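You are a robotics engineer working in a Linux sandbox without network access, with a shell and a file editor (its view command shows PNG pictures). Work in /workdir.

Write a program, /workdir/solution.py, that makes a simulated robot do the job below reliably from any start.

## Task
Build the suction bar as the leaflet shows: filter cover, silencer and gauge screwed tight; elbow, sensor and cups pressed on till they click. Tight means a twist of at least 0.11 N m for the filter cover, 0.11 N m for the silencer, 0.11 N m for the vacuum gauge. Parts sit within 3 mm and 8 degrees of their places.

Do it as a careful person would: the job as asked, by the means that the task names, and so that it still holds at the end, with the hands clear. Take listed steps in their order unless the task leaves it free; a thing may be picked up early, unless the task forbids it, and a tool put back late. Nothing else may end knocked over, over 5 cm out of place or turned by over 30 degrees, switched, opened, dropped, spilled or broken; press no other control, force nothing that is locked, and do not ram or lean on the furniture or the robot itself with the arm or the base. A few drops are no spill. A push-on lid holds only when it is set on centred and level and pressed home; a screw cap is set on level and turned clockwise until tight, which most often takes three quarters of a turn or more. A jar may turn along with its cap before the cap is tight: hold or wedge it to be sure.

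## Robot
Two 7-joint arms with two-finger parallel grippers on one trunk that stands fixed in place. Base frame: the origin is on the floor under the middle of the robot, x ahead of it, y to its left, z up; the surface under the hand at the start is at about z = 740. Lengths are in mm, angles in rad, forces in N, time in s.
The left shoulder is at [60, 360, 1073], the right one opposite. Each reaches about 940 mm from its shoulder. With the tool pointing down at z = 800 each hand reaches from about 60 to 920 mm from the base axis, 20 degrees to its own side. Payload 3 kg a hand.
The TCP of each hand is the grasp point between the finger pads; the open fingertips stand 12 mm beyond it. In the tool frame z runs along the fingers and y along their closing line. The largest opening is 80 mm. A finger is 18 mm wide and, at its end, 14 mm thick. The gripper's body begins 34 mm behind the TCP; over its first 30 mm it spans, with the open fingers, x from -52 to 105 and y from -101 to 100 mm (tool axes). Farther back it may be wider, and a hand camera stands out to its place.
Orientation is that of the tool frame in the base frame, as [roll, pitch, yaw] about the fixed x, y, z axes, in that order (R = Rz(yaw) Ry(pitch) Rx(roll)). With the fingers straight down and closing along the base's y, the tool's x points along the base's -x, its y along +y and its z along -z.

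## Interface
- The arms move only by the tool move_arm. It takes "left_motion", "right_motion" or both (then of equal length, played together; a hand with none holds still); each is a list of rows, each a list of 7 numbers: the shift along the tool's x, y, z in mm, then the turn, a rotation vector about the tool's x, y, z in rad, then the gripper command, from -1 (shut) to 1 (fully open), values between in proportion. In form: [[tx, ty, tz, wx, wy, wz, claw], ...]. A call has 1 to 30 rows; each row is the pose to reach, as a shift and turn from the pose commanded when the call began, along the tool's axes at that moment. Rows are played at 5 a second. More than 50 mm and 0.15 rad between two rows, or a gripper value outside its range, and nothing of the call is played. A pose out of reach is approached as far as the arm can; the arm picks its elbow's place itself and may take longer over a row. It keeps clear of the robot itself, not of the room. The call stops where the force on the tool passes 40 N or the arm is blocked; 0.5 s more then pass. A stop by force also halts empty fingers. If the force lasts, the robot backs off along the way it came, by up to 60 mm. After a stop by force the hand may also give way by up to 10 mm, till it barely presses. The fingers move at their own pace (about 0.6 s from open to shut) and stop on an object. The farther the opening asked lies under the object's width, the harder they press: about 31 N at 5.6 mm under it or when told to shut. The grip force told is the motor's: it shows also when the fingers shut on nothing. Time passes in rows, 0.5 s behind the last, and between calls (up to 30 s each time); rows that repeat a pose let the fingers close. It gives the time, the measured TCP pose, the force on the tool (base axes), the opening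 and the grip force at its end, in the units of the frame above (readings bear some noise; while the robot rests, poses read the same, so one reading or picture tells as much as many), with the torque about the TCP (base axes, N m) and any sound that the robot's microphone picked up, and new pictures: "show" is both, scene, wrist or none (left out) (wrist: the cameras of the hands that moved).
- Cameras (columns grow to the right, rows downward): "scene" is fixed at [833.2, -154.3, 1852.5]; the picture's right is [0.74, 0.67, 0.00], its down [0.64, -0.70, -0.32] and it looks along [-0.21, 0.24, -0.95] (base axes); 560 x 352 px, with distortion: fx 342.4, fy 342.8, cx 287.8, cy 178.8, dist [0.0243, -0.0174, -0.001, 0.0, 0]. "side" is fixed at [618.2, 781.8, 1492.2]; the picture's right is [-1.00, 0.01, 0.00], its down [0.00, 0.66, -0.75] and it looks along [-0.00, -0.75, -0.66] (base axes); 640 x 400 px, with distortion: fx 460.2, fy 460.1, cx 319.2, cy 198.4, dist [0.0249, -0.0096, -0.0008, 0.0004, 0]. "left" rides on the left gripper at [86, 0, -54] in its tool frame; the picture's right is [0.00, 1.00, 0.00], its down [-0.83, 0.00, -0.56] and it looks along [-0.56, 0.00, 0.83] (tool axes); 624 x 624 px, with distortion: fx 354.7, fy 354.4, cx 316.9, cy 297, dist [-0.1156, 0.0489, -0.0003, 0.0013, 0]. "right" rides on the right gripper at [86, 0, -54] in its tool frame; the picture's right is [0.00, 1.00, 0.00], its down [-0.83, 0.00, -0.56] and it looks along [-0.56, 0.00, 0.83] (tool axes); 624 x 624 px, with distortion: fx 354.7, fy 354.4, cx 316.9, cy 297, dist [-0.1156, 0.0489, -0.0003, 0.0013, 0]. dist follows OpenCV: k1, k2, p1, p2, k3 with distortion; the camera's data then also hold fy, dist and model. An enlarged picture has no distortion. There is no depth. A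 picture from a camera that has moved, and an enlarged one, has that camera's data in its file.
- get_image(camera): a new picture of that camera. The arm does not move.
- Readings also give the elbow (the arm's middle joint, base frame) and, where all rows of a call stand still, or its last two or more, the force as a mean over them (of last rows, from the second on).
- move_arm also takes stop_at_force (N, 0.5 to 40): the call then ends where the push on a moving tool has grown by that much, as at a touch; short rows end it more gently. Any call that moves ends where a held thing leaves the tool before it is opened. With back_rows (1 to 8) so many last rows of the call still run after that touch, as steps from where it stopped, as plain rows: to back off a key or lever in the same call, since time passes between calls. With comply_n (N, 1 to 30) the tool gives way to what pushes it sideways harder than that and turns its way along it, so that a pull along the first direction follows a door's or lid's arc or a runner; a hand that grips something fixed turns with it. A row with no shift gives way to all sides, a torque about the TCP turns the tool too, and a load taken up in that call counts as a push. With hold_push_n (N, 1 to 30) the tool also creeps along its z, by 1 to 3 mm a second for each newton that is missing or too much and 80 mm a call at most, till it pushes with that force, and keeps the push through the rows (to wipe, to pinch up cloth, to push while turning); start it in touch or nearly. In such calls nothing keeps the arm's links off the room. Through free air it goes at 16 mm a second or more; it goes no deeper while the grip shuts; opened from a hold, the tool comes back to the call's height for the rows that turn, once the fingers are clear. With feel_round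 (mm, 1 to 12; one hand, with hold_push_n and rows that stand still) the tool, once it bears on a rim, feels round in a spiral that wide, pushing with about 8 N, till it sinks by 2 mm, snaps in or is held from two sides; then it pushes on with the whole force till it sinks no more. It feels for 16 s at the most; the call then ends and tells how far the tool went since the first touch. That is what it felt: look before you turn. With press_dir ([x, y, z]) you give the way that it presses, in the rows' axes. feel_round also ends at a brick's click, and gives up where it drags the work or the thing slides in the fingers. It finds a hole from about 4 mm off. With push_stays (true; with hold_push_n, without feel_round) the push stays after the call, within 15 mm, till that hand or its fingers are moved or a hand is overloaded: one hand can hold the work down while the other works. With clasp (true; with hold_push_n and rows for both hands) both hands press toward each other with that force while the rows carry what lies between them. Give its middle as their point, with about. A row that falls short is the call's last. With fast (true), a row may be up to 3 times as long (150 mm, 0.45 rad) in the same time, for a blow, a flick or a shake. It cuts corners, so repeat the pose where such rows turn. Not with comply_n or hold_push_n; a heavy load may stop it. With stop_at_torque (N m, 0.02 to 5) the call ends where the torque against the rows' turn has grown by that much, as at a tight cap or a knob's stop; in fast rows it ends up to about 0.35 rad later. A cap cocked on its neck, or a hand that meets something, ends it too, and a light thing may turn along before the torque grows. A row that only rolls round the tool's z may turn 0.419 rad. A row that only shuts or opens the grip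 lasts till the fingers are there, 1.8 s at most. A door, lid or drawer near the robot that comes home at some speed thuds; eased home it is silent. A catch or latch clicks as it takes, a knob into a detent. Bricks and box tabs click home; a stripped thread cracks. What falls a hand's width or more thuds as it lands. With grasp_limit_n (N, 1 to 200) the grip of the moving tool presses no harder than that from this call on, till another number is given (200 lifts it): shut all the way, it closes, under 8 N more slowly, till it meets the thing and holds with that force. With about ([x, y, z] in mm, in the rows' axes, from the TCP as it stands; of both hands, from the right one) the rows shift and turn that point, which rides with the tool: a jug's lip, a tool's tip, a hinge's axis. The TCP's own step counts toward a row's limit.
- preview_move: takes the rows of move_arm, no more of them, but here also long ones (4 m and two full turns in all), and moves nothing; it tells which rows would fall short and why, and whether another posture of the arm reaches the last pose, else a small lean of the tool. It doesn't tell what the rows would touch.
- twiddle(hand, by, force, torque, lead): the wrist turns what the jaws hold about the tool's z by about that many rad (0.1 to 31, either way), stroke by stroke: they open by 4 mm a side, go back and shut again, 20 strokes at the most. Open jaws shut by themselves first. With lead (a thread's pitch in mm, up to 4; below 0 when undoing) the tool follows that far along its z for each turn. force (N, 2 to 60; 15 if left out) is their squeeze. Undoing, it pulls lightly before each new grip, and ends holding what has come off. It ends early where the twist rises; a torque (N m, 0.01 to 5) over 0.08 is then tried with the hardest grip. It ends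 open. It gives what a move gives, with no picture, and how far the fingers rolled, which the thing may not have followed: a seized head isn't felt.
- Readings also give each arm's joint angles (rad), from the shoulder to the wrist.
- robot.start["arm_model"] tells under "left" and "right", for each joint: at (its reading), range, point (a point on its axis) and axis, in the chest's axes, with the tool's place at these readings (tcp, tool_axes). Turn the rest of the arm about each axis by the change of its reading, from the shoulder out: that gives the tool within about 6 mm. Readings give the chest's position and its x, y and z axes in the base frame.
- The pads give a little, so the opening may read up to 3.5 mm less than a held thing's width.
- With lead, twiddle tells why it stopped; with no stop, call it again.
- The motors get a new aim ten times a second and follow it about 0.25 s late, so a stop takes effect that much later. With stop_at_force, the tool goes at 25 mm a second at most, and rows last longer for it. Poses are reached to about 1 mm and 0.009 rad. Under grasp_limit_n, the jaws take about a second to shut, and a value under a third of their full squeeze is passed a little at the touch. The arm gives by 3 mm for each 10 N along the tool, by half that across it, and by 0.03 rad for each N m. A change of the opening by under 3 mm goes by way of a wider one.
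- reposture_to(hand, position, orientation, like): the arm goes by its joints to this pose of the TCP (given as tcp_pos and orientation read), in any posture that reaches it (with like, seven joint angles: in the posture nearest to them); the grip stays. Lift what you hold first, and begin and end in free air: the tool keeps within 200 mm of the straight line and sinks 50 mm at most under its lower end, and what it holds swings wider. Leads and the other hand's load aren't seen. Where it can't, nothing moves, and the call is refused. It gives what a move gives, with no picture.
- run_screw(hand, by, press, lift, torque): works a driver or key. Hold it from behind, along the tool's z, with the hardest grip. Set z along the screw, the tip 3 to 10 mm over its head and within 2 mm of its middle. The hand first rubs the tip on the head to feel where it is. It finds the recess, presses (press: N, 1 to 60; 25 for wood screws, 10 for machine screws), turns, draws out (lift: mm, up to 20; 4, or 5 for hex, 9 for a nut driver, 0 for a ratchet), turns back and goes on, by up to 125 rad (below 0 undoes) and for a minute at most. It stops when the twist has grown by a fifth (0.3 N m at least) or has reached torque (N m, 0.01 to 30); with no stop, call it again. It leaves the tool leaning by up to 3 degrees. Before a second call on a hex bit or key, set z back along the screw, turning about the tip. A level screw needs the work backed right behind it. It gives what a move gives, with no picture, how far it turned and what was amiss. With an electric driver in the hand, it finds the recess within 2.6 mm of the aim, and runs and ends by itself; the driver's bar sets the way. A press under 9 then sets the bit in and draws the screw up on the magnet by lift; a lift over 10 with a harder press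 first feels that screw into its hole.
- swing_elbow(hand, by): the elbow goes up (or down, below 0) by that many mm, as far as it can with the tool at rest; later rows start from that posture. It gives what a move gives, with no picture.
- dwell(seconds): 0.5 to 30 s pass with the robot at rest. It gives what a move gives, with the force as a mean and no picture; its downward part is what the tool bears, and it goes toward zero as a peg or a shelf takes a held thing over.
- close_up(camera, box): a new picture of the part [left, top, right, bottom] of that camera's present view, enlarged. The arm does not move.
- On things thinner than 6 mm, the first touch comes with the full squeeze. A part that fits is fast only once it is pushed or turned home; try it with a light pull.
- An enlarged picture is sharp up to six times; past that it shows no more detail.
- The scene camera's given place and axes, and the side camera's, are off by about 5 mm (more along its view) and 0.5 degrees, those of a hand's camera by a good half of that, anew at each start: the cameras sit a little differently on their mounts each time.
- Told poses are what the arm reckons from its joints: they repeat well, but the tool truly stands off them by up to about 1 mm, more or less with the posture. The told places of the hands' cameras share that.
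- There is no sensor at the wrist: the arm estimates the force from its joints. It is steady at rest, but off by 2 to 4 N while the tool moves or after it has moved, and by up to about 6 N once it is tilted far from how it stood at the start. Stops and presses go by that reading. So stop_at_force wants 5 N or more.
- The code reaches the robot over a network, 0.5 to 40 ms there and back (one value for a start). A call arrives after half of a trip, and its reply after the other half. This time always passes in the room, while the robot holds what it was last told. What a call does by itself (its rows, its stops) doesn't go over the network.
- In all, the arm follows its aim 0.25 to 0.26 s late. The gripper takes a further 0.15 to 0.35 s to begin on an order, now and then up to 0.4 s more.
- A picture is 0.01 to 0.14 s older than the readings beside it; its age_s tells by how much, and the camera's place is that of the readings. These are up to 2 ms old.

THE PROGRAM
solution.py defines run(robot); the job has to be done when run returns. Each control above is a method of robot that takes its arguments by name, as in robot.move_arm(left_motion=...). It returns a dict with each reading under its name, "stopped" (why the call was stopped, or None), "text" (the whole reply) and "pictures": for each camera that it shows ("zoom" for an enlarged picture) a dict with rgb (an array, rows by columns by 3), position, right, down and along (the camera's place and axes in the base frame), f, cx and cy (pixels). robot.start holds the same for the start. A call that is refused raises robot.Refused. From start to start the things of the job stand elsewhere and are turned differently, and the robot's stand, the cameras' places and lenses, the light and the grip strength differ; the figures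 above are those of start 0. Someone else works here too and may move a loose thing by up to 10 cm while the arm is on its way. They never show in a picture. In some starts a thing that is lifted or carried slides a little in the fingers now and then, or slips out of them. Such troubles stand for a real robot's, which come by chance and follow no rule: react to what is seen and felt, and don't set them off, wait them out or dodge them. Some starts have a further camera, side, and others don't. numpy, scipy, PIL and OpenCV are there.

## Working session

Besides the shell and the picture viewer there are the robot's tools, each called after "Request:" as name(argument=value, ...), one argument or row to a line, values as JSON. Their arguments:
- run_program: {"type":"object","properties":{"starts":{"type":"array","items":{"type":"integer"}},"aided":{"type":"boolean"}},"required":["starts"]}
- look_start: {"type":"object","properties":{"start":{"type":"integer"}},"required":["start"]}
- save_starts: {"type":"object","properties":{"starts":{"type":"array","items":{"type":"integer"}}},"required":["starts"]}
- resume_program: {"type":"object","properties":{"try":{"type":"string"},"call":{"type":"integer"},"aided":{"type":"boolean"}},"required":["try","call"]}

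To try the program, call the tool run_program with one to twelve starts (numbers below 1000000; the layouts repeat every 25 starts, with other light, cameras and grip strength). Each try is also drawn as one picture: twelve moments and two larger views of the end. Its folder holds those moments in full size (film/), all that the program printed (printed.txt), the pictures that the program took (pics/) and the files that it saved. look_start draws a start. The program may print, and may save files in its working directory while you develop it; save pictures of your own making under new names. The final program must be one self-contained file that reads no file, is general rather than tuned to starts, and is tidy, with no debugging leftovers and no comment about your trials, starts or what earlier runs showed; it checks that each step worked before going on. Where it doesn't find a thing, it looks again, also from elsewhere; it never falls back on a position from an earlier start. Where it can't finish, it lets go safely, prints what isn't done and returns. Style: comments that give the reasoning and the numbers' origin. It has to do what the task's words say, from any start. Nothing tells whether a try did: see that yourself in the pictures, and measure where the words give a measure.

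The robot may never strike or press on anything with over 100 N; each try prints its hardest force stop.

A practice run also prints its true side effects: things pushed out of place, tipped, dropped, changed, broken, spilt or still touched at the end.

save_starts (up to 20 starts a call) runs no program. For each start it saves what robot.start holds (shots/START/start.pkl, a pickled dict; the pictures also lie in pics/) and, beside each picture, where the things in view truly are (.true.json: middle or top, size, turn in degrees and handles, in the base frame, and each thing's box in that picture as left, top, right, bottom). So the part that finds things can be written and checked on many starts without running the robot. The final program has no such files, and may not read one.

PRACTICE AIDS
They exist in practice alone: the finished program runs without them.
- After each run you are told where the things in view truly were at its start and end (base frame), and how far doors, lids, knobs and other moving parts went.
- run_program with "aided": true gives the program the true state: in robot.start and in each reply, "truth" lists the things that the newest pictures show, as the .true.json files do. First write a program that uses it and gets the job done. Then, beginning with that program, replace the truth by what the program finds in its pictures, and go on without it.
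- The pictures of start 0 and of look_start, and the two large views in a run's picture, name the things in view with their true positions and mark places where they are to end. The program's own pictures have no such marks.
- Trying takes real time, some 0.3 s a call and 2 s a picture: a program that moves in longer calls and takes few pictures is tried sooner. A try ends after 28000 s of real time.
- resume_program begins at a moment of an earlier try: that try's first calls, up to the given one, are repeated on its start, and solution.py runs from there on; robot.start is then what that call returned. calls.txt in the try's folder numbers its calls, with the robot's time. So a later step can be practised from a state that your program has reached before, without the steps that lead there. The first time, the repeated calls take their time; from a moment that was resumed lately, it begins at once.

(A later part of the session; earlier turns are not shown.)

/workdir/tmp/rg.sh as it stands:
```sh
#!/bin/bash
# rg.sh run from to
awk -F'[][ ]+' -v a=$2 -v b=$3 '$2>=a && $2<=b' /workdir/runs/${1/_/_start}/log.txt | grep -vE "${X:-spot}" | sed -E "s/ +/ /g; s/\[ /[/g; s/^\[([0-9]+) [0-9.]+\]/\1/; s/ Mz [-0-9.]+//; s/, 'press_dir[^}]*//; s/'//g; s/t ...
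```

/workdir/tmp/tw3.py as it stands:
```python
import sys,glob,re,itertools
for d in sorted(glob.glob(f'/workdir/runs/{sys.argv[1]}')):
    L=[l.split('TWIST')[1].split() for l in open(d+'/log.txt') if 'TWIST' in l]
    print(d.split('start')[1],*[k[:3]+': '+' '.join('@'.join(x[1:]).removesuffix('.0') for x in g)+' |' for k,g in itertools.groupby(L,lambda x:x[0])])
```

Request:
run_program(
  starts=[51,52,53,54,55,56,57,58],
  aided=true,
)

```text
start 51: the program ran to its end; ended at 741 s after 468 calls; force stops 0; side effects: none; picture: runs/036_start51/film.png
truly, at the start (base frame, mm): coil spring middle [748.0, 339.0, 763.0], turned -76.0 degrees; brass bush middle [761.0, 289.0, 757.0], turned -76.0 degrees; coil spring middle [793.0, 350.0, 763.0], turned -76.0 degrees; brass bush middle [806.0, 300.0, 757.0], turned -76.0 degrees; coil spring middle [837.0, 362.0, 763.0], turned -76.0 degrees; brass bush middle [850.0, 311.0, 757.0], turned -76.0 degrees; coil spring middle [882.0, 373.0, 763.0], turned -76.0 degrees; brass bush middle [895.0, 323.0, 757.0], turned -76.0 degrees; white filter middle [652.0, 218.0, 761.0], turned -97.0 degrees; ejector cartridge middle [638.0, 99.0, 766.0], turned -97.0 degrees; suction cup middle [754.0, -227.0, 765.0], turned -77.0 degrees; suction cup middle [842.0, -207.0, 765.0], turned -77.0 degrees; suction cup middle [771.0, -303.0, 765.0], turned -77.0 degrees; suction cup middle [859.0, -283.0, 765.0], turned -77.0 degrees; air elbow middle [660.0, 283.0, 763.0], turned -97.0 degrees; filter cover middle [645.0, 158.0, 769.0], turned -97.0 degrees
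truly, at the end (base frame, mm): coil spring middle [834.0, 186.0, 789.0], turned -96.0 degrees; brass bush middle [834.0, 185.0, 813.0], turned -82.0 degrees; coil spring middle [834.0, 96.0, 789.0], turned -95.0 degrees; brass bush middle [834.0, 95.0, 813.0], turned -96.0 degrees; coil spring middle [834.0, 4.0, 789.0], turned -115.0 degrees; brass bush middle [834.0, 5.0, 813.0], turned -75.0 degrees; coil spring middle [834.0, -85.0, 789.0], turned -114.0 degrees; brass bush middle [834.0, -86.0, 813.0], turned -125.0 degrees; white filter middle [788.0, 131.0, 793.0], turned -127.0 degrees; ejector cartridge middle [788.0, 49.0, 788.0], turned -97.0 degrees; suction cup middle [834.0, -86.0, 840.0], turned -57.0 degrees; suction cup middle [834.0, 95.0, 840.0], turned -97.0 degrees; suction cup middle [834.0, 4.0, 840.0], turned -57.0 degrees; suction cup middle [834.0, 185.0, 840.0], turned -36.0 degrees; air elbow middle [788.0, 206.0, 785.0], turned -90.0 degrees; filter cover middle [788.0, 132.0, 792.0], turned 97.0 degrees
The suction bar is built.

start 52: the program ran to its end; ended at 792 s after 489 calls; force stops 0; side effects: none; picture: runs/036_start52/film.png
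truly, at the start (base frame, mm): coil spring middle [663.0, 395.0, 763.0], turned -102.0 degrees; brass bush middle [652.0, 344.0, 757.0], turned -102.0 degrees; coil spring middle [708.0, 386.0, 763.0], turned -102.0 degrees; brass bush middle [697.0, 335.0, 757.0], turned -102.0 degrees; coil spring middle [753.0, 377.0, 763.0], turned -102.0 degrees; brass bush middle [742.0, 326.0, 757.0], turned -102.0 degrees; coil spring middle [798.0, 367.0, 763.0], turned -102.0 degrees; brass bush middle [787.0, 316.0, 757.0], turned -102.0 degrees; white filter middle [681.0, 173.0, 761.0], turned -84.0 degrees; ejector cartridge middle [694.0, 53.0, 766.0], turned -84.0 degrees; suction cup middle [674.0, -244.0, 765.0], turned -87.0 degrees; suction cup middle [764.0, -239.0, 765.0], turned -87.0 degrees; suction cup middle [678.0, -322.0, 765.0], turned -87.0 degrees; suction cup middle [768.0, -317.0, 765.0], turned -87.0 degrees; air elbow middle [674.0, 238.0, 763.0], turned -84.0 degrees; filter cover middle [687.0, 113.0, 769.0], turned -84.0 degrees
truly, at the end (base frame, mm): coil spring middle [834.0, 185.0, 789.0], turned -123.0 degrees; brass bush middle [834.0, 185.0, 813.0], turned -112.0 degrees; coil spring middle [834.0, 95.0, 789.0], turned -123.0 degrees; brass bush middle [834.0, 95.0, 813.0], turned -122.0 degrees; coil spring middle [834.0, 5.0, 789.0], turned -151.0 degrees; brass bush middle [834.0, 5.0, 813.0], turned -122.0 degrees; coil spring middle [834.0, -85.0, 789.0], turned -132.0 degrees; brass bush middle [834.0, -86.0, 813.0], turned -132.0 degrees; white filter middle [788.0, 132.0, 793.0], turned -125.0 degrees; ejector cartridge middle [788.0, 50.0, 788.0], turned -94.0 degrees; suction cup middle [834.0, -86.0, 840.0], turned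 -57.0 degrees; suction cup middle [834.0, 95.0, 840.0], turned -7.0 degrees; suction cup middle [834.0, 5.0, 840.0], turned -76.0 degrees; suction cup middle [834.0, 186.0, 840.0], turned -29.0 degrees; air elbow middle [788.0, 206.0, 785.0], turned -90.0 degrees; filter cover middle [788.0, 132.0, 792.0], turned 109.0 degrees
Trouble with the sensor: it is no longer where it was.
Trouble with the elbow: it is not fast in its place.
The suction bar is built.

start 53: the program ran to its end; ended at 731 s after 469 calls; force stops 0; side effects: none; picture: runs/036_start53/film.png
truly, at the start (base frame, mm): coil spring middle [691.0, 348.0, 763.0], turned -63.0 degrees; brass bush middle [714.0, 301.0, 757.0], turned -63.0 degrees; coil spring middle [732.0, 368.0, 763.0], turned -63.0 degrees; brass bush middle [755.0, 322.0, 757.0], turned -63.0 degrees; coil spring middle [773.0, 389.0, 763.0], turned -63.0 degrees; brass bush middle [796.0, 342.0, 757.0], turned -63.0 degrees; coil spring middle [814.0, 409.0, 763.0], turned -63.0 degrees; brass bush middle [837.0, 363.0, 757.0], turned -63.0 degrees; white filter middle [634.0, 115.0, 761.0], turned -85.0 degrees; ejector cartridge middle [645.0, -4.0, 766.0], turned -85.0 degrees; suction cup middle [814.0, -215.0, 765.0], turned -111.0 degrees; suction cup middle [898.0, -247.0, 765.0], turned -111.0 degrees; suction cup middle [786.0, -287.0, 765.0], turned -111.0 degrees; suction cup middle [869.0, -320.0, 765.0], turned -111.0 degrees; air elbow middle [628.0, 181.0, 763.0], turned -85.0 degrees; filter cover middle [640.0, 55.0, 769.0], turned -85.0 degrees
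truly, at the end (base frame, mm): coil spring middle [833.0, 186.0, 789.0], turned -73.0 degrees; brass bush middle [834.0, 186.0, 813.0], turned -73.0 degrees; coil spring middle [834.0, 96.0, 789.0], turned -84.0 degrees; brass bush middle [834.0, 95.0, 813.0], turned -84.0 degrees; coil spring middle [834.0, 4.0, 789.0], turned -93.0 degrees; brass bush middle [834.0, 5.0, 813.0], turned -84.0 degrees; coil spring middle [835.0, -86.0, 789.0], turned -120.0 degrees; brass bush middle [834.0, -86.0, 813.0], turned -123.0 degrees; white filter middle [788.0, 132.0, 793.0], turned -54.0 degrees; ejector cartridge middle [788.0, 50.0, 788.0], turned -85.0 degrees; suction cup middle [834.0, 5.0, 840.0], turned -92.0 degrees; suction cup middle [834.0, 186.0, 840.0], turned -69.0 degrees; suction cup middle [834.0, -86.0, 840.0], turned -102.0 degrees; suction cup middle [834.0, 95.0, 840.0], turned -92.0 degrees; air elbow middle [788.0, 206.0, 785.0], turned -90.0 degrees; filter cover middle [788.0, 132.0, 792.0], turned 138.0 degrees
The suction bar is built.

start 54: the program ran to its end; ended at 730 s after 461 calls; force stops 0; side effects: none; picture: runs/036_start54/film.png
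truly, at the start (base frame, mm): coil spring middle [733.0, 352.0, 763.0], turned -82.0 degrees; brass bush middle [740.0, 300.0, 757.0], turned -82.0 degrees; coil spring middle [779.0, 358.0, 763.0], turned -82.0 degrees; brass bush middle [786.0, 306.0, 757.0], turned -82.0 degrees; coil spring middle [825.0, 364.0, 763.0], turned -82.0 degrees; brass bush middle [831.0, 312.0, 757.0], turned -82.0 degrees; coil spring middle [870.0, 370.0, 763.0], turned -82.0 degrees; brass bush middle [877.0, 319.0, 757.0], turned -82.0 degrees; white filter middle [635.0, 195.0, 761.0], turned -86.0 degrees; ejector cartridge middle [643.0, 75.0, 766.0], turned -86.0 degrees; suction cup middle [677.0, -195.0, 765.0], turned -106.0 degrees; suction cup middle [764.0, -219.0, 765.0], turned -106.0 degrees; suction cup middle [656.0, -270.0, 765.0], turned -106.0 degrees; suction cup middle [743.0, -294.0, 765.0], turned -106.0 degrees; air elbow middle [630.0, 261.0, 763.0], turned -86.0 degrees; filter cover middle [639.0, 135.0, 769.0], turned -86.0 degrees
truly, at the end (base frame, mm): coil spring middle [834.0, 185.0, 789.0], turned -92.0 degrees; brass bush middle [834.0, 185.0, 813.0], turned -92.0 degrees; coil spring middle [834.0, 95.0, 789.0], turned -102.0 degrees; brass bush middle [834.0, 95.0, 813.0], turned -92.0 degrees; coil spring middle [834.0, 5.0, 789.0], turned -111.0 degrees; brass bush middle [834.0, 5.0, 813.0], turned -113.0 degrees; coil spring middle [833.0, -86.0, 789.0], turned -112.0 degrees; brass bush middle [834.0, -86.0, 813.0], turned -130.0 degrees; white filter middle [788.0, 132.0, 793.0], turned -126.0 degrees; ejector cartridge middle [788.0, 50.0, 788.0], turned -87.0 degrees; suction cup middle [834.0, 4.0, 840.0], turned -85.0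 degrees; suction cup middle [834.0, 185.0, 840.0], turned -83.0 degrees; suction cup middle [834.0, -86.0, 840.0], turned -96.0 degrees; suction cup middle [834.0, 95.0, 840.0], turned -95.0 degrees; air elbow middle [788.0, 206.0, 785.0], turned -90.0 degrees; filter cover middle [788.0, 132.0, 792.0], turned 107.0 degrees
The suction bar is built.

start 55: the program ran to its end; ended at 755 s after 479 calls; force stops 0; side effects: none; picture: runs/036_start55/film.png
truly, at the start (base frame, mm): coil spring middle [667.0, 433.0, 763.0], turned -122.0 degrees; brass bush middle [640.0, 389.0, 757.0], turned -122.0 degrees; coil spring middle [706.0, 408.0, 763.0], turned -122.0 degrees; brass bush middle [679.0, 364.0, 757.0], turned -122.0 degrees; coil spring middle [745.0, 384.0, 763.0], turned -122.0 degrees; brass bush middle [717.0, 340.0, 757.0], turned -122.0 degrees; coil spring middle [784.0, 359.0, 763.0], turned -122.0 degrees; brass bush middle [756.0, 315.0, 757.0], turned -122.0 degrees; white filter middle [686.0, 165.0, 761.0], turned -109.0 degrees; ejector cartridge middle [646.0, 51.0, 766.0], turned -109.0 degrees; suction cup middle [829.0, -242.0, 765.0], turned -90.0 degrees; suction cup middle [919.0, -243.0, 765.0], turned -90.0 degrees; suction cup middle [828.0, -320.0, 765.0], turned -90.0 degrees; suction cup middle [918.0, -321.0, 765.0], turned -90.0 degrees; air elbow middle [708.0, 227.0, 763.0], turned -109.0 degrees; filter cover middle [666.0, 108.0, 769.0], turned -109.0 degrees
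truly, at the end (base frame, mm): coil spring middle [835.0, 185.0, 789.0], turned -143.0 degrees; brass bush middle [834.0, 185.0, 813.0], turned -142.0 degrees; coil spring middle [834.0, 95.0, 789.0], turned -142.0 degrees; brass bush middle [834.0, 95.0, 813.0], turned -142.0 degrees; coil spring middle [834.0, 5.0, 789.0], turned -163.0 degrees; brass bush middle [834.0, 4.0, 813.0], turned -152.0 degrees; coil spring middle [834.0, -86.0, 789.0], turned 148.0 degrees; brass bush middle [834.0, -86.0, 813.0], turned -145.0 degrees; white filter middle [788.0, 132.0, 793.0], turned -132.0 degrees; ejector cartridge middle [788.0, 50.0, 788.0], turned -110.0 degrees; suction cup middle [834.0, 4.0, 840.0], turned -70.0 degrees; suction cup middle [834.0, 95.0, 840.0], turned -91.0 degrees; suction cup middle [834.0, -86.0, 840.0], turned -60.0 degrees; suction cup middle [834.0, 185.0, 840.0], turned -52.0 degrees; air elbow middle [788.0, 206.0, 785.0], turned -91.0 degrees; filter cover middle [788.0, 132.0, 792.0], turned 94.0 degrees
Trouble with the cup: the hand does not get down to it.
The suction bar is built.

start 56: the program ran to its end; ended at 874 s after 515 calls; force stops 0; side effects: none; picture: runs/036_start56/film.png
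truly, at the start (base frame, mm): coil spring middle [701.0, 435.0, 763.0], turned -120.0 degrees; brass bush middle [676.0, 390.0, 757.0], turned -120.0 degrees; coil spring middle [741.0, 412.0, 763.0], turned -120.0 degrees; brass bush middle [715.0, 367.0, 757.0], turned -120.0 degrees; coil spring middle [781.0, 389.0, 763.0], turned -120.0 degrees; brass bush middle [755.0, 344.0, 757.0], turned -120.0 degrees; coil spring middle [821.0, 367.0, 763.0], turned -120.0 degrees; brass bush middle [795.0, 321.0, 757.0], turned -120.0 degrees; white filter middle [642.0, 110.0, 761.0], turned -92.0 degrees; ejector cartridge middle [639.0, -10.0, 766.0], turned -92.0 degrees; suction cup middle [750.0, -213.0, 765.0], turned -103.0 degrees; suction cup middle [838.0, -234.0, 765.0], turned -103.0 degrees; suction cup middle [732.0, -289.0, 765.0], turned -103.0 degrees; suction cup middle [820.0, -310.0, 765.0], turned -103.0 degrees; air elbow middle [644.0, 176.0, 763.0], turned -92.0 degrees; filter cover middle [640.0, 50.0, 769.0], turned -92.0 degrees
truly, at the end (base frame, mm): coil spring middle [834.0, 186.0, 789.0], turned -140.0 degrees; brass bush middle [834.0, 186.0, 813.0], turned -134.0 degrees; coil spring middle [834.0, 96.0, 789.0], turned -140.0 degrees; brass bush middle [834.0, 95.0, 813.0], turned -120.0 degrees; coil spring middle [834.0, 5.0, 789.0], turned -176.0 degrees; brass bush middle [834.0, 4.0, 813.0], turned -130.0 degrees; coil spring middle [833.0, -86.0, 789.0], turned 150.0 degrees; brass bush middle [834.0, -86.0, 813.0], turned 101.0 degrees; white filter middle [788.0, 132.0, 793.0], turned -123.0 degrees; ejector cartridge middle [788.0, 50.0, 788.0], turned -81.0 degrees; suction cup middle [834.0, 5.0, 840.0], turned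 -93.0 degrees; suction cup middle [834.0, 186.0, 840.0], turned -62.0 degrees; suction cup middle [834.0, -86.0, 840.0], turned -70.0 degrees; suction cup middle [834.0, 95.0, 840.0], turned -94.0 degrees; air elbow middle [788.0, 206.0, 785.0], turned -90.0 degrees; filter cover middle [788.0, 132.0, 792.0], turned -48.0 degrees
Trouble with the bush: the left hand was stopped on its way (stopped in row 16 (left hand): the held thing left the tool; the commanded pose is now the measured one).
The suction bar is built.

start 57: the program ran to its end; ended at 1257 s after 578 calls; force stops 0; side effects: none; picture: runs/036_start57/film.png
truly, at the start (base frame, mm): coil spring middle [738.0, 325.0, 763.0], turned -70.0 degrees; brass bush middle [756.0, 276.0, 757.0], turned -70.0 degrees; coil spring middle [781.0, 341.0, 763.0], turned -70.0 degrees; brass bush middle [799.0, 292.0, 757.0], turned -70.0 degrees; coil spring middle [825.0, 356.0, 763.0], turned -70.0 degrees; brass bush middle [842.0, 307.0, 757.0], turned -70.0 degrees; coil spring middle [868.0, 372.0, 763.0], turned -70.0 degrees; brass bush middle [886.0, 323.0, 757.0], turned -70.0 degrees; white filter middle [663.0, 105.0, 761.0], turned -89.0 degrees; ejector cartridge middle [666.0, -15.0, 766.0], turned -89.0 degrees; suction cup middle [836.0, -223.0, 765.0], turned -86.0 degrees; suction cup middle [925.0, -217.0, 765.0], turned -86.0 degrees; suction cup middle [841.0, -300.0, 765.0], turned -86.0 degrees; suction cup middle [931.0, -294.0, 765.0], turned -86.0 degrees; air elbow middle [662.0, 171.0, 763.0], turned -89.0 degrees; filter cover middle [665.0, 45.0, 769.0], turned -89.0 degrees
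truly, at the end (base frame, mm): coil spring middle [834.0, 185.0, 789.0], turned -80.0 degrees; brass bush middle [834.0, 186.0, 813.0], turned -70.0 degrees; coil spring middle [833.0, 96.0, 789.0], turned -91.0 degrees; brass bush middle [834.0, 96.0, 813.0], turned -80.0 degrees; coil spring middle [834.0, 4.0, 789.0], turned -88.0 degrees; brass bush middle [834.0, 4.0, 813.0], turned -90.0 degrees; coil spring middle [833.0, -85.0, 789.0], turned -101.0 degrees; brass bush middle [834.0, -86.0, 813.0], turned -141.0 degrees; white filter middle [788.0, 132.0, 793.0], turned -119.0 degrees; ejector cartridge middle [788.0, 50.0, 788.0], turned -79.0 degrees; suction cup middle [834.0, -86.0, 840.0], turned -76.0 degrees; suction cup middle [834.0, 95.0, 840.0], turned -46.0 degrees; suction cup middle [834.0, 5.0, 840.0], turned -66.0 degrees; suction cup middle [834.0, 186.0, 840.0], turned -45.0 degrees; air elbow middle [788.0, 206.0, 785.0], turned -90.0 degrees; filter cover middle [788.0, 132.0, 792.0], turned 134.0 degrees
Trouble with the gauge: the right hand was stopped on its way (stopped in row 7 (right hand): the held thing left the tool; the commanded pose is now the measured one).
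The suction bar is built.

start 58: the program ran to its end; ended at 737 s after 467 calls; force stops 0; side effects: none; picture: runs/036_start58/film.png
truly, at the start (base frame, mm): coil spring middle [666.0, 378.0, 763.0], turned -84.0 degrees; brass bush middle [671.0, 326.0, 757.0], turned -84.0 degrees; coil spring middle [712.0, 383.0, 763.0], turned -84.0 degrees; brass bush middle [717.0, 331.0, 757.0], turned -84.0 degrees; coil spring middle [757.0, 388.0, 763.0], turned -84.0 degrees; brass bush middle [763.0, 336.0, 757.0], turned -84.0 degrees; coil spring middle [803.0, 393.0, 763.0], turned -84.0 degrees; brass bush middle [809.0, 341.0, 757.0], turned -84.0 degrees; white filter middle [677.0, 159.0, 761.0], turned -84.0 degrees; ejector cartridge middle [690.0, 39.0, 766.0], turned -84.0 degrees; suction cup middle [735.0, -259.0, 765.0], turned -86.0 degrees; suction cup middle [825.0, -253.0, 765.0], turned -86.0 degrees; suction cup middle [741.0, -337.0, 765.0], turned -86.0 degrees; suction cup middle [830.0, -331.0, 765.0], turned -86.0 degrees; air elbow middle [669.0, 224.0, 763.0], turned -84.0 degrees; filter cover middle [683.0, 99.0, 769.0], turned -84.0 degrees
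truly, at the end (base frame, mm): coil spring middle [834.0, 185.0, 789.0], turned -93.0 degrees; brass bush middle [834.0, 186.0, 813.0], turned -103.0 degrees; coil spring middle [834.0, 95.0, 789.0], turned -103.0 degrees; brass bush middle [834.0, 95.0, 813.0], turned -104.0 degrees; coil spring middle [834.0, 4.0, 789.0], turned -113.0 degrees; brass bush middle [834.0, 4.0, 813.0], turned -104.0 degrees; coil spring middle [833.0, -86.0, 789.0], turned -113.0 degrees; brass bush middle [834.0, -86.0, 813.0], turned -124.0 degrees; white filter middle [788.0, 131.0, 793.0], turned -45.0 degrees; ejector cartridge middle [788.0, 49.0, 788.0], turned -95.0 degrees; suction cup middle [834.0, -86.0, 840.0], turned -76.0 degrees; suction cup middle [834.0, 95.0, 840.0], turned -96.0 degrees; suction cup middle [834.0, 4.0, 840.0], turned -65.0 degrees; suction cup middle [834.0, 185.0, 840.0], turned -54.0 degrees; air elbow middle [788.0, 206.0, 785.0], turned -90.0 degrees; filter cover middle [788.0, 132.0, 792.0], turned 133.0 degrees
The suction bar is built.
```

```bash
cd /workdir && ls && python tmp/tw3.py '036*' ; python tmp/sum.py '036*'
```

```text
mk.sh
pics
runs
shots
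solution.py
src
start0
tmp
51 cov: S0.06@101 S0.08@100 e0.29@97 | sil: S0.07 S0.51 S0.18 e0.30 | gau: S0.08 S0.06 e0.28 |
52 cov: S0.01@112 S0.08@112 e0.28@109 | sil: S0.01 S0.08 e0.29 | gau: S0.03 S0.06 e0.28 |
53 cov: S0.07@143 S0.14@143 e0.29@138 | sil: S0.06 S0.36 S0.08 e0.29 | gau: S0.06 S0.08 e0.28 |
54 cov: S0.11@110 S0.18@110 e0.28@107 | sil: S0.34 S0.15 e0.29 | gau: S0.13 S0.14 e0.29 |
55 cov: S0.15@98 S0.11@98 e0.28@94 | sil: S1.11 S1.08 S0.08 e0.29 | gau: S0.02 S0.17 e0.28 |
56 cov: S0.06@-45 S0.31@-46 S0.07@-44 e0.30@-48 | sil: S0.57 S0.46 S0.54 S0.04 e0.30 | gau: S0.04 S0.10 e0.29 |
57 cov: S0.04@137 S0.08@137 e0.28@134 | sil: S0.32 S0.17 e0.30 | gau: S0.02 S0.09 e0.28 |
58 cov: S0.01@137 S0.09@137 e0.28@133 | sil: S0.11 S0.25 S0.10 e0.29 | gau: S0.02 S0.13 e0.29 |
036_51 snaps 6 [468  740] END cpu 118 MB 415 353:feel 446:down
036_52 snaps 7 [489  792] END cpu 163 MB 416 73:R-spring0.51 82:H-spring0.70 173:B0.62 346:R-sensor0.21 346:T 357:I-sens0.92 389:POP 391:T 468:down
036_53 snaps 6 [469  730] END cpu 116 MB 409 61:S-springT0.54 81:R-spring0.52 90:H-spring0.71 96:S-springT0.52 362:feel 415:feel 447:down
036_54 snaps 6 [461  729] END cpu 117 MB 404 26:ERR-R-spring[-1.3 0.3 2.6] 352:feel 439:down
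036_55 snaps 6 [479  755] END cpu 130 MB 426 78:R-spring0.53 420:T 430:I-cup0.86 457:down
036_56 snaps 6 [515  873] END cpu 147 MB 460 43:R-spring0.52 139:THUD 139:STOP(the held thing left the tool) 139:T 154:I-bush0.86 166:down 177:I-bush0.87 348:feel 408:feel 494:down
036_57 snaps 6 [578 1256] END cpu 455 MB 462 55:S-springT0.48 81:ERR-H-spring[-0.2 0.8 -3.4] 173:B0.60 290:STOP(the held thing left the tool) 290:T 313:I-gaug0.05 320:I-gaug0.13 327:I-gaug0.07 345:I-gaug0.07 352:I-gaug0.14 358:I-gaug0.06 366:I-gaug0.77 376:down 385:I-gaug0.74 460:feel 484:feel 556:down
036_58 snaps 6 [467  737] END cpu 114 MB 397 359:feel 377:feel 430:feel 445:down
```

```bash
cd /workdir && cat src/g_job.py
```

```text
# ------------------------------------------------------------------- the job

HOVER = 10.0   # a held part waits this far over its seat while both are measured
TOUCH = 10.0   # N; well over the 2 to 4 N by which the force reading drifts in a move
PRESS = 25.0   # N; the pads begin to slide on a part at about this push
TWIST = 0.3    # N m; the 0.11 asked for, and the 0.19 by which the reading may wander in a turn
ATTEMPTS = 12  # for each part; setting it down for a better hold counts as one
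REPEATS = 4    # the very same trouble so many times over is taken to be past curing


class Job:
    """The steps of the work."""

    def __init__(self, robot):
        self.robot, self.bench = robot, Bench(robot)
        self.grasp = None  # from the moment a hand goes for a part till it has let go of it

    def check_hold(self):
        if not self.grasp.firm:
            raise Trouble(f"it is not in the fingers, which are {self.grasp.hand.width:.0f} mm apart")

    def pick(self, grasp, destination):
        """Go to a part, look where exactly it is, and grip it."""
        bench, hand, part = self.bench, grasp.hand, grasp.part
        bench.lose(part)  # in case anything goes amiss from here on
        self.grasp = grasp
        hand.opening, hand.latched = grasp.opening, False
        bench.go(hand, raised(grasp.stance, 50))
        if part.seat is None:
            bench.relocate(hand, part)
            grasp = self.plan(part, destination, [hand], rough=not grasp.square)
            if grasp is None:
                bench.loose.append(part)
                raise Trouble(f"the {hand.name} hand has no room to take it")
            self.grasp, hand.opening = grasp, grasp.opening
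        change = grasp.stance - hand.stance
        if norm(change[:2]) > 6 or norm(change[3:]) > 0.25:
            bench.go(hand, raised(grasp.stance, 50))
        bench.failed.append(grasp.stance)  # till it proves good
        touched = hand.move(raised(grasp.stance, 45)) or hand.move(grasp.stance, stop_at_force=TOUCH)
        if hand.stance[2] > grasp.stance[2] + 3:
            raise Trouble("the hand does not get down to it")
        if touched:
            hand.move(raised(hand.stance, 1))
        hand.jaws(0)
        self.check_hold()
        bench.failed.pop()
        # The pads have drawn the part to the middle between them.
        held = inverse(hand.T) @ tool_pose(grasp.stance) @ grasp.held
        grasp.held = pose((0, grasp.held[1, 3] - held[1, 3], 0)) @ held
        if part.seat is None:
            hand.move(raised(hand.stance, 25), pace=13)
            self.check_hold()

    def carry(self, stance):
        bench, grasp = self.bench, self.grasp
        hanging = norm(apply(grasp.held, grasp.part.kind.shape.cloud) - PINCH * UP).max()
        bench.go(grasp.hand, stance, hanging=hanging, via=bench.by_the_front(grasp.hand.stance, stance))
        self.check_hold()

    def let_go(self):
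        grasp, self.grasp = self.grasp, None
        hand = grasp.hand
        hand.jaws(max(grasp.width + PLAY, hand.opening or hand.width + PLAY), grasp_limit_n=200)
        hand.move(raised(hand.stance, 40), pace=15)

    def set_down(self, *berths):
        """Put the held part on the first of the berths that will do, else on any, to be taken again from there."""
        bench, grasp = self.bench, self.grasp
        hand, obstacles = grasp.hand, bench.obstacles()
        if grasp.square:
            bench.measure_held(grasp)
        stances = (easiest(hand, onto_table(berth)(grasp), grasp.width + PLAY, obstacles, hand.stance)[1]
                   for berth in [*berths, *bench.berths(grasp.part)])
        stance = next((stance for stance in stances if stance is not None), None)
        if stance is None:
            raise Trouble("there is no place to set it down")
        self.carry(raised(stance, 50))  # over anything that may have been put there meanwhile
        if not hand.move(raised(stance, 6), stop_at_force=TOUCH):
            hand.move(raised(stance, -3), pace=2, stop_at_force=0.7 * TOUCH)
        self.check_hold()
        part = Part(grasp.part.kind, grasp.carried)
        self.let_go()
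        if part.upset or not grasp.square:
            bench.trail[part.kind] = [part.middle]
            bench.identify(part)
        else:
            bench.loose.append(part)

    def set_on(self, seat):
        """Bring the held part over its seat, line it up by sight and lower it. Gives the seat as seen."""
        bench, grasp = self.bench, self.grasp
        hand, obstacles = grasp.hand, bench.obstacles()
        opening = grasp.width + PLAY
        _, stance = easiest(hand, onto_seat(seat, bench.bar)(grasp), opening, obstacles, hand.stance)
        if stance is None:
            raise Trouble("as it sits in the fingers, it cannot be brought to its seat")
        if grasp.part.seat is seat:
            stance = hand.stance
        else:
            if seat.joint == "screw":
                stance[3], _ = longest_stroke(hand, stance, opening, obstacles)
            self.carry(raised(stance, seat.way + HOVER - seat.drop))
        for trial in range(3):
            home = bench.local_bar(grasp) @ pose((*seat.at, seat.home))
            bench.measure_held(grasp)
            stances = hand.unwound(placings(seat.kind, grasp.held, home, stance[3:4]))
            stance = stances[np.abs(stances[:, 3] - stance[3]).argmin()]
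            if easiest(hand, [(0, [raised(stance, seat.drop + 2)])], opening, obstacles, stance)[1] is None:
                raise Trouble("it has moved too far in the fingers")
            if grasp.part.seat is None:
                hand.move(raised(stance, seat.way + 4))
            # A slim part may swing in the pads if it is rubbed on a rim, so it is first measured again.
            if self.lower(seat, stance, may_feel=trial > 0 or seat.joint != "slide"):
                grasp.part.seat = seat
                return home
            grasp.part.seat = None
            hand.move(raised(stance, seat.way + HOVER), pace=5, stop_at_force=PRESS)
            self.check_hold()
        raise Trouble("it does not go onto its seat")

    def lower(self, seat, stance, may_feel):
        """Lower the held part toward the stance that has it home. Gives whether it has gone on."""
        hand, thread = self.grasp.hand, THREAD_TURNS * seat.lead

        def short():
            return hand.stance[2] - stance[2]

        def down_to(height, pace, force):
            here = hand.stance_of(hand.aim)
            return hand.move(raised(here, min(0, stance[2] + height - here[2])), pace=pace, stop_at_force=force)

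        # A stop takes effect 0.25 s late, so the rim is met slowly.
        stopped = down_to(seat.way - 7, 1.5, TOUCH)
        if seat.joint == "screw":
            if not stopped:
                down_to(thread - 1.5, 3, TOUCH)
            stopped = short() > thread + 2.5
        if stopped and may_feel and not hand.latched:
            self.check_hold()
            hand.feel(TOUCH)
        if seat.joint == "slide" and short() < seat.way - 3:
            down_to(seat.drop, 5, TOUCH + 4)
        # The arm gives 3 mm for each 10 N, so to press it aims beyond the place.
        for force in (TOUCH + 4, PRESS):
            if seat.joint == "click" and not hand.latched and short() < seat.way - 2:
                down_to(-0.4 * force, 2, force)
        self.check_hold()
        return {"slide": short() < seat.way - 8, "screw": short() < thread + 2.5, "click": hand.latched}[seat.joint]

    def ease_off(self, seat):
        """Slacken the grip on a part that has clicked while bearing on it, as a sudden release may jolt it loose."""
        hand = self.grasp.hand
        hand.move(raised(hand.stance, seat.drop), pace=2.5)
        hand.jaws(0, grasp_limit_n=3)

    def screw(self, seat, home):
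        """Turn the part that has been set on clockwise, stroke by stroke, till it is tight."""
        hand, opening = self.grasp.hand, self.grasp.width + PLAY
        whole, turned, stops = 2 * np.pi * THREAD_TURNS, 0.0, 0

        def on_thread(heading, turned):
            left = seat.lead * max(0, whole - turned) / (2 * np.pi)
            return np.array([*apply(home, (seat.kind.pinches[0].height + left) * UP), heading, 0])

        first, last = longest_stroke(hand, on_thread(0, whole), opening, self.bench.obstacles())
        hand.jaws(opening)
        hand.move(on_thread(first, 0))
        while turned < whole + 12:
            running = turned < whole - 0.2
            if hand.opening:
                # The pads spare the thread like a clutch: they slip at 0.2 N m under 15 N, at 0.5 under 30 N.
                hand.jaws(0, grasp_limit_n=15 if running else 30)
                self.check_hold()
            start = hand.stance[3]
            if running:
                end = max(last, start - (whole - turned))
                hand.roll_to(raised(on_thread(end, turned + start - end), -0.7))
            elif stops < 2:
                # One stop may be a stray reading; two at the same angle are the end of the thread.
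                stopped = hand.roll_to(on_thread(last, whole), pace=0.1, stop_at_torque=TWIST)
                stops = 0 if not stopped else stops + 1 if start - hand.stance[3] < 0.25 else 1
            else:
                # After a stop the arm eases back by some 0.07 rad, so the last turn is one without a stop.
                hand.roll_to(on_thread(start - 0.3, whole), pace=0.06)
                stops += 1
            if "crack" in hand.heard:
                raise Trouble("its thread cracked")
            if stops > 2:
                return
            turned += start - hand.stance[3]
            if running or hand.stance[3] - last < 0.6:
                hand.jaws(opening)
                if hand.roll_to(on_thread(first, turned)):
                    raise Trouble("the open hand touched something as it turned back")
        raise Trouble("it does not get tight")

    def check_seat(self, hand, seat, fastened):
        """Look whether a seat's part is in its place; if it does not seem so, look again from the side."""
        bench = self.bench
        part = bench.inspect(hand, seat)
        if not bench.in_place(part):
            bench.gaze(hand, seat.kind.middle(bench.home(seat)), 170, turn=1.2)
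            part = bench.inspect(hand, seat)
        if fastened and bench.in_place(part):
            bench.fitted[seat] = part
        elif part:
            bench.loose.append(part)

    def plan(self, part, destination, hands, rough=False):
        obstacles = self.bench.obstacles(part)
        return best_grasp(grasps_of(hands, part, obstacles, rough), destination, obstacles)

    def plan_detour(self, part, seat):
        """A grasp and a berth for a part, such that from there it can go to its seat or be tipped up further."""
        bench = self.bench
        obstacles, berths = bench.obstacles(part), [berth for berth in bench.berths(part) if berth.upset <= part.upset]
        grasps = grasps_of(bench.hands, part, obstacles, rough=True)
        for berth in berths:
            grasp = best_grasp(grasps, onto_table(berth), obstacles)
            if grasp:
                onward = grasps_of(bench.hands, berth, obstacles)
                better = [onto_table(other) for other in berths if other.upset < berth.upset]
                if any(best_grasp(onward, to, obstacles) for to in [onto_seat(seat, bench.bar), *better]):
                    return grasp, berth
        bench.lose(part)
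        raise Trouble("no hand can take it where it lies")

    def attempt(self, seat):
        """Fit a part to a seat or, where no hold allows that, put it where one does."""
        bench, destination = self.bench, onto_seat(seat, self.bench.bar)
        parts = [part for part in bench.loose if part.kind is seat.kind]
        if not parts:
            raise Trouble("it is nowhere to be seen")
        # What is half on, or has fallen, comes first, as it may be in the way.
        parts = [part for part in parts if part.seat is seat] or [part for part in parts if part.upset] or parts
        # The nearer parts go first, as the farther seats need the lean that reaches the farther parts.
        grasp = min(filter(None, (self.plan(part, destination, bench.hands) for part in parts)),
                    key=lambda grasp: grasp.cost + grasp.stance[0] / 100, default=None)
        if grasp is None:
            grasp, berth = self.plan_detour(parts[0], seat)
            self.pick(grasp, onto_table(berth))
            self.set_down(berth)
            return
        self.pick(grasp, destination)
        home = self.set_on(seat)
        if seat.joint == "screw":
            self.screw(seat, home)
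        if seat.joint == "click":
            self.ease_off(seat)
        self.let_go()
        self.check_seat(grasp.hand, seat, fastened=seat.joint != "click" or grasp.hand.latched)
        if seat not in bench.fitted:
            raise Trouble("it is not fast in its place")

    def empty_hand(self):
        """Break off a step without dropping anything."""
        bench, grasp = self.bench, self.grasp
        hand, part = grasp.hand, grasp.part
        # A move ends where the part leaves the fingers.
        bench.trail[part.kind] = [part.middle if hand.opening else hand.stance[:3]]
        if grasp.firm and part.seat is None:
            try:
                self.set_down()
            except Trouble:
                if grasp.firm:
                    hand.move(raised(hand.stance, bench.table - hand.stance[2]), stop_at_force=TOUCH)
        if self.grasp:
            self.let_go()

    def recover(self, seat):
        """After trouble: empty the hand and, if it was at the seat, see what is on that."""
        hand = self.grasp.hand
        self.empty_hand()
        if norm(hand.stance[:2] - self.bench.home(seat)[:2, 3]) < 20:
            self.check_seat(hand, seat, fastened=seat.joint == "slide")

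    def complete(self, seat):
        """Keep at a seat till it has its part, as the later steps build on it."""
        bench, kind, troubles = self.bench, seat.kind, Counter()
        for number in range(ATTEMPTS):
            try:
                if self.grasp:
                    self.recover(seat)
                if bench.missing(kind):
                    bench.search(kind, fallen=number > 0)
                if seat not in bench.fitted:
                    self.attempt(seat)
            except (Trouble, self.robot.Refused) as trouble:
                print(f"Trouble with the {kind.name}: {trouble}.")
                troubles[str(trouble)] += 1
            if seat in bench.fitted:
                bench.failed.clear()
                return
            if REPEATS in troubles.values():
                break
        raise Trouble(f"the {kind.name} could not be fitted")

    def build(self):
        try:
            self.bench.survey(height=230)
        except (Trouble, self.robot.Refused) as trouble:
            print(f"Looking again from higher up: {trouble}.")
            self.bench.survey(height=300)
        for seat in SEATS:
            self.complete(seat)

    def withdraw(self):
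        if self.grasp:
            self.empty_hand()
        for hand in self.bench.hands:
            self.bench.park(hand)


def run(robot):
    job = Job(robot)
    for step in (job.build, job.withdraw):
        try:
            step()
        except Exception as trouble:  # whatever it is, the hands have to be emptied and cleared
            print(f"Stopped: {trouble}.")
    undone = [seat.kind.name for seat in SEATS if seat not in job.bench.fitted]
    print(f"Not fitted: {', '.join(undone)}." if undone else "The suction bar is built.")
```

```bash
cd /workdir && W=260 tmp/rg.sh 036_52 376 412
```

```text
376 RELOC elbow 0.80 [674.8 232.2 762.5] [-0.5 -0. 0.6 -0. 0. -1.2] TRUE d [-0.1 -0.2 0.5] tilt 0 vs 0
377 mv l 1 [673.3 237.1 818.6] yaw -3.03 F [-1.4 -0.8 0.9] J3 -0.31 w 42.3 0.0 
378 mv l 2 [673.4 237.8 773.3] yaw -3.03 F [-2.6 -0.1 0.8] J3 -0.27 w 42.3 0.1 {@force: 10.0} 
379 mv l 1 [673.4 237.8 773.2] yaw -3.03 F [-2.4 0.1 0.8] J3 -0.27 w 27.4 36.9 
380 mv l 2 [672.2 237.3 798.3] yaw -3.03 F [-2.3 1.9 0.4] J3 -0.29 w 27.4 37.0 
381 mv l 9 [787.1 205.2 815.7] yaw -3.14 F [-2.2 0.1 1.1] J3 -0.25 w 27.4 37.0 
382 LBAR q 0.81 [0.2 -0.1 -0.1 -0.1 0. -0. ]
383 HELD elbow tool d [0.3 0.1 0. ] swing -0.2 q 0.92 1s TRUE d [0.3 -0.1 0.1] tilt 0 vs 0
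384 mv l 1 [787.7 205.1 810. ] yaw -3.14 F [-1.5 0.6 1.1] J3 -0.28 w 27.4 37.5 
385 mv l 8 [787.4 206.1 798.4] yaw -3.14 F [-1.7 0.3 0.3] J3 -0.27 w 27.4 36.9 {@force: 10.0} 
386 mv l 5 [787.4 205.9 794.8] yaw -3.14 F [-7.1 0.8 10.3] J3 -0.27 w 27.4 37.3 {@force: 14.0} HEARD snap
386 SET foot-home [-0.3 0.2 0.2] [-0. -8.4]
387 mv l 1 [787.4 205.9 794.8] yaw -3.14 F [-5.1 0.5 6.9] J3 -0.27 w 27.4 37.0 
388 mv l 1 [787.5 205.8 794.8] yaw 3.14 F [-5.7 0.2 6.6] J3 -0.27 w 28.0 5.6 {grasp_limit_n: 3} 
389 mv l 1 [787.5 205.8 794.7] yaw 3.14 F [-1.7 -0.3 0.2] J3 -0.27 w 35.0 0.1 {grasp_limit_n: 200} HEARD pop
390 mv l 3 [786.7 205.9 834.7] yaw 3.14 F [-1.6 0. -0.1] J3 -0.28 w 35.0 0.1 
391 SEATED elbow True q 0.79 [-0.9 0.3 0.3] tilt 0.1 yaw -0.4 TRUE d [0.1 -0.2 0.8] tilt 0 vs 0
391 TROUBLE it is not fast in its place
391 == SEAT 14 elbow
391 PLAN left cost 4.0 [787.9 206.2 791.2] [-0.4 -8. ] w 28+14 uplean -8
392 mv l 1 [786.9 206.4 845. ] yaw -3.14 F [-2. 0.9 0.7] J3 -0.28 w 42.0 0.0 
393 mv l 1 [787.1 206.4 840. ] yaw 3.13 F [-1.2 0. 0.9] J3 -0.28 w 42.0 0.1 
394 mv l 1 [787. 205.7 795.5] yaw 3.13 F [-2.3 0.1 0.9] J3 -0.26 w 42.0 0.2 {@force: 10.0} 
395 mv l 1 [787. 205.7 795.5] yaw 3.13 F [-2.5 0.7 0.8] J3 -0.26 w 27.4 36.4 
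396 LBAR q 0.96 [-0.4 -0. 0.1 -0.1 -0.1 0. ]
397 HELD elbow tool d [-0.1 0.1 -0.4] swing -0.2 q 0.92 1s TRUE d [0. 0.3 0.4] tilt 0 vs 0
398 mv l 1 [787. 205.7 795.5] yaw 3.13 F [-2.5 0.8 1. ] J3 -0.26 w 27.4 37.5 {@force: 10.0} 
399 mv l 3 [787. 205.9 795.6] yaw 3.13 F [-6.8 1.5 10.7] J3 -0.25 w 27.4 37.0 {@force: 14.0} HEARD snap
399 SET foot-home [-0.5 0.1 0.6] [-0.5 -7.9]
400 mv l 1 [787. 205.9 795.6] yaw 3.13 F [-5.1 1.4 7.5] J3 -0.25 w 27.4 37.0 
401 mv l 1 [787. 205.8 795.5] yaw 3.13 F [-5.5 1.4 7. ] J3 -0.26 w 27.7 5.6 {grasp_limit_n: 3} 
402 mv l 1 [787. 205.7 795.5] yaw 3.13 F [-2.2 -0.1 1. ] J3 -0.26 w 34.7 0.1 {grasp_limit_n: 200} 
403 mv l 3 [786.7 205.5 835.8] yaw 3.13 F [-1.1 0.3 0.4] J3 -0.27 w 34.7 0.0 
404 SEATED elbow True q 0.79 [-0.7 -0.1 0.5] tilt 0.2 yaw -0.3 TRUE d [-0.1 0.3 0.6] tilt 0 vs 0
404 == SEAT 15 cup
404 PLAN right cost 0.5 [674.1 -244.2 780.2] [140. 12.] w 52+14 uplean 12
405 mv l 12 [559.6 480. 984.3] yaw -2.71 F [-1.6 -0.7 0.9] J3 -0.57 w 34.7 0.0 
406 swing l [559.8 480. 983.8] J3 -0.57 w 34.7 0.1 
407 mv r 9 [673.7 -243.5 834.8] yaw -0.70 F [0.2 -2.2 0.2] J3 0.24 w 65.8 0.1 
408 RELOC cup 0.91 [674.1 -243.6 764.7] [-0. 0.6 -0.1 -0. -0. -7.3] TRUE d [-0.1 -0.4 0.3] tilt 0 vs 0
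409 mv r 1 [673.4 -242.4 828.7] yaw -0.70 F [0.8 -2.1 -0.1] J3 0.23 w 65.8 0.1 
410 mv r 2 [673.2 -242.6 783.5] yaw -0.69 F [1.3 -1.2 1.2] J3 0.19 w 65.8 0.1 {@force: 10.0} 
411 mv r 1 [673.2 -242.7 783.5] yaw -0.69 F [1.1 -1.1 0.8] J3 0.19 w 49.6 37.0 
412 mv r 2 [673.1 -242.5 808.2] yaw -0.69 F [1. -1.4 0.5] J3 0.21 w 49.6 37.4 
```

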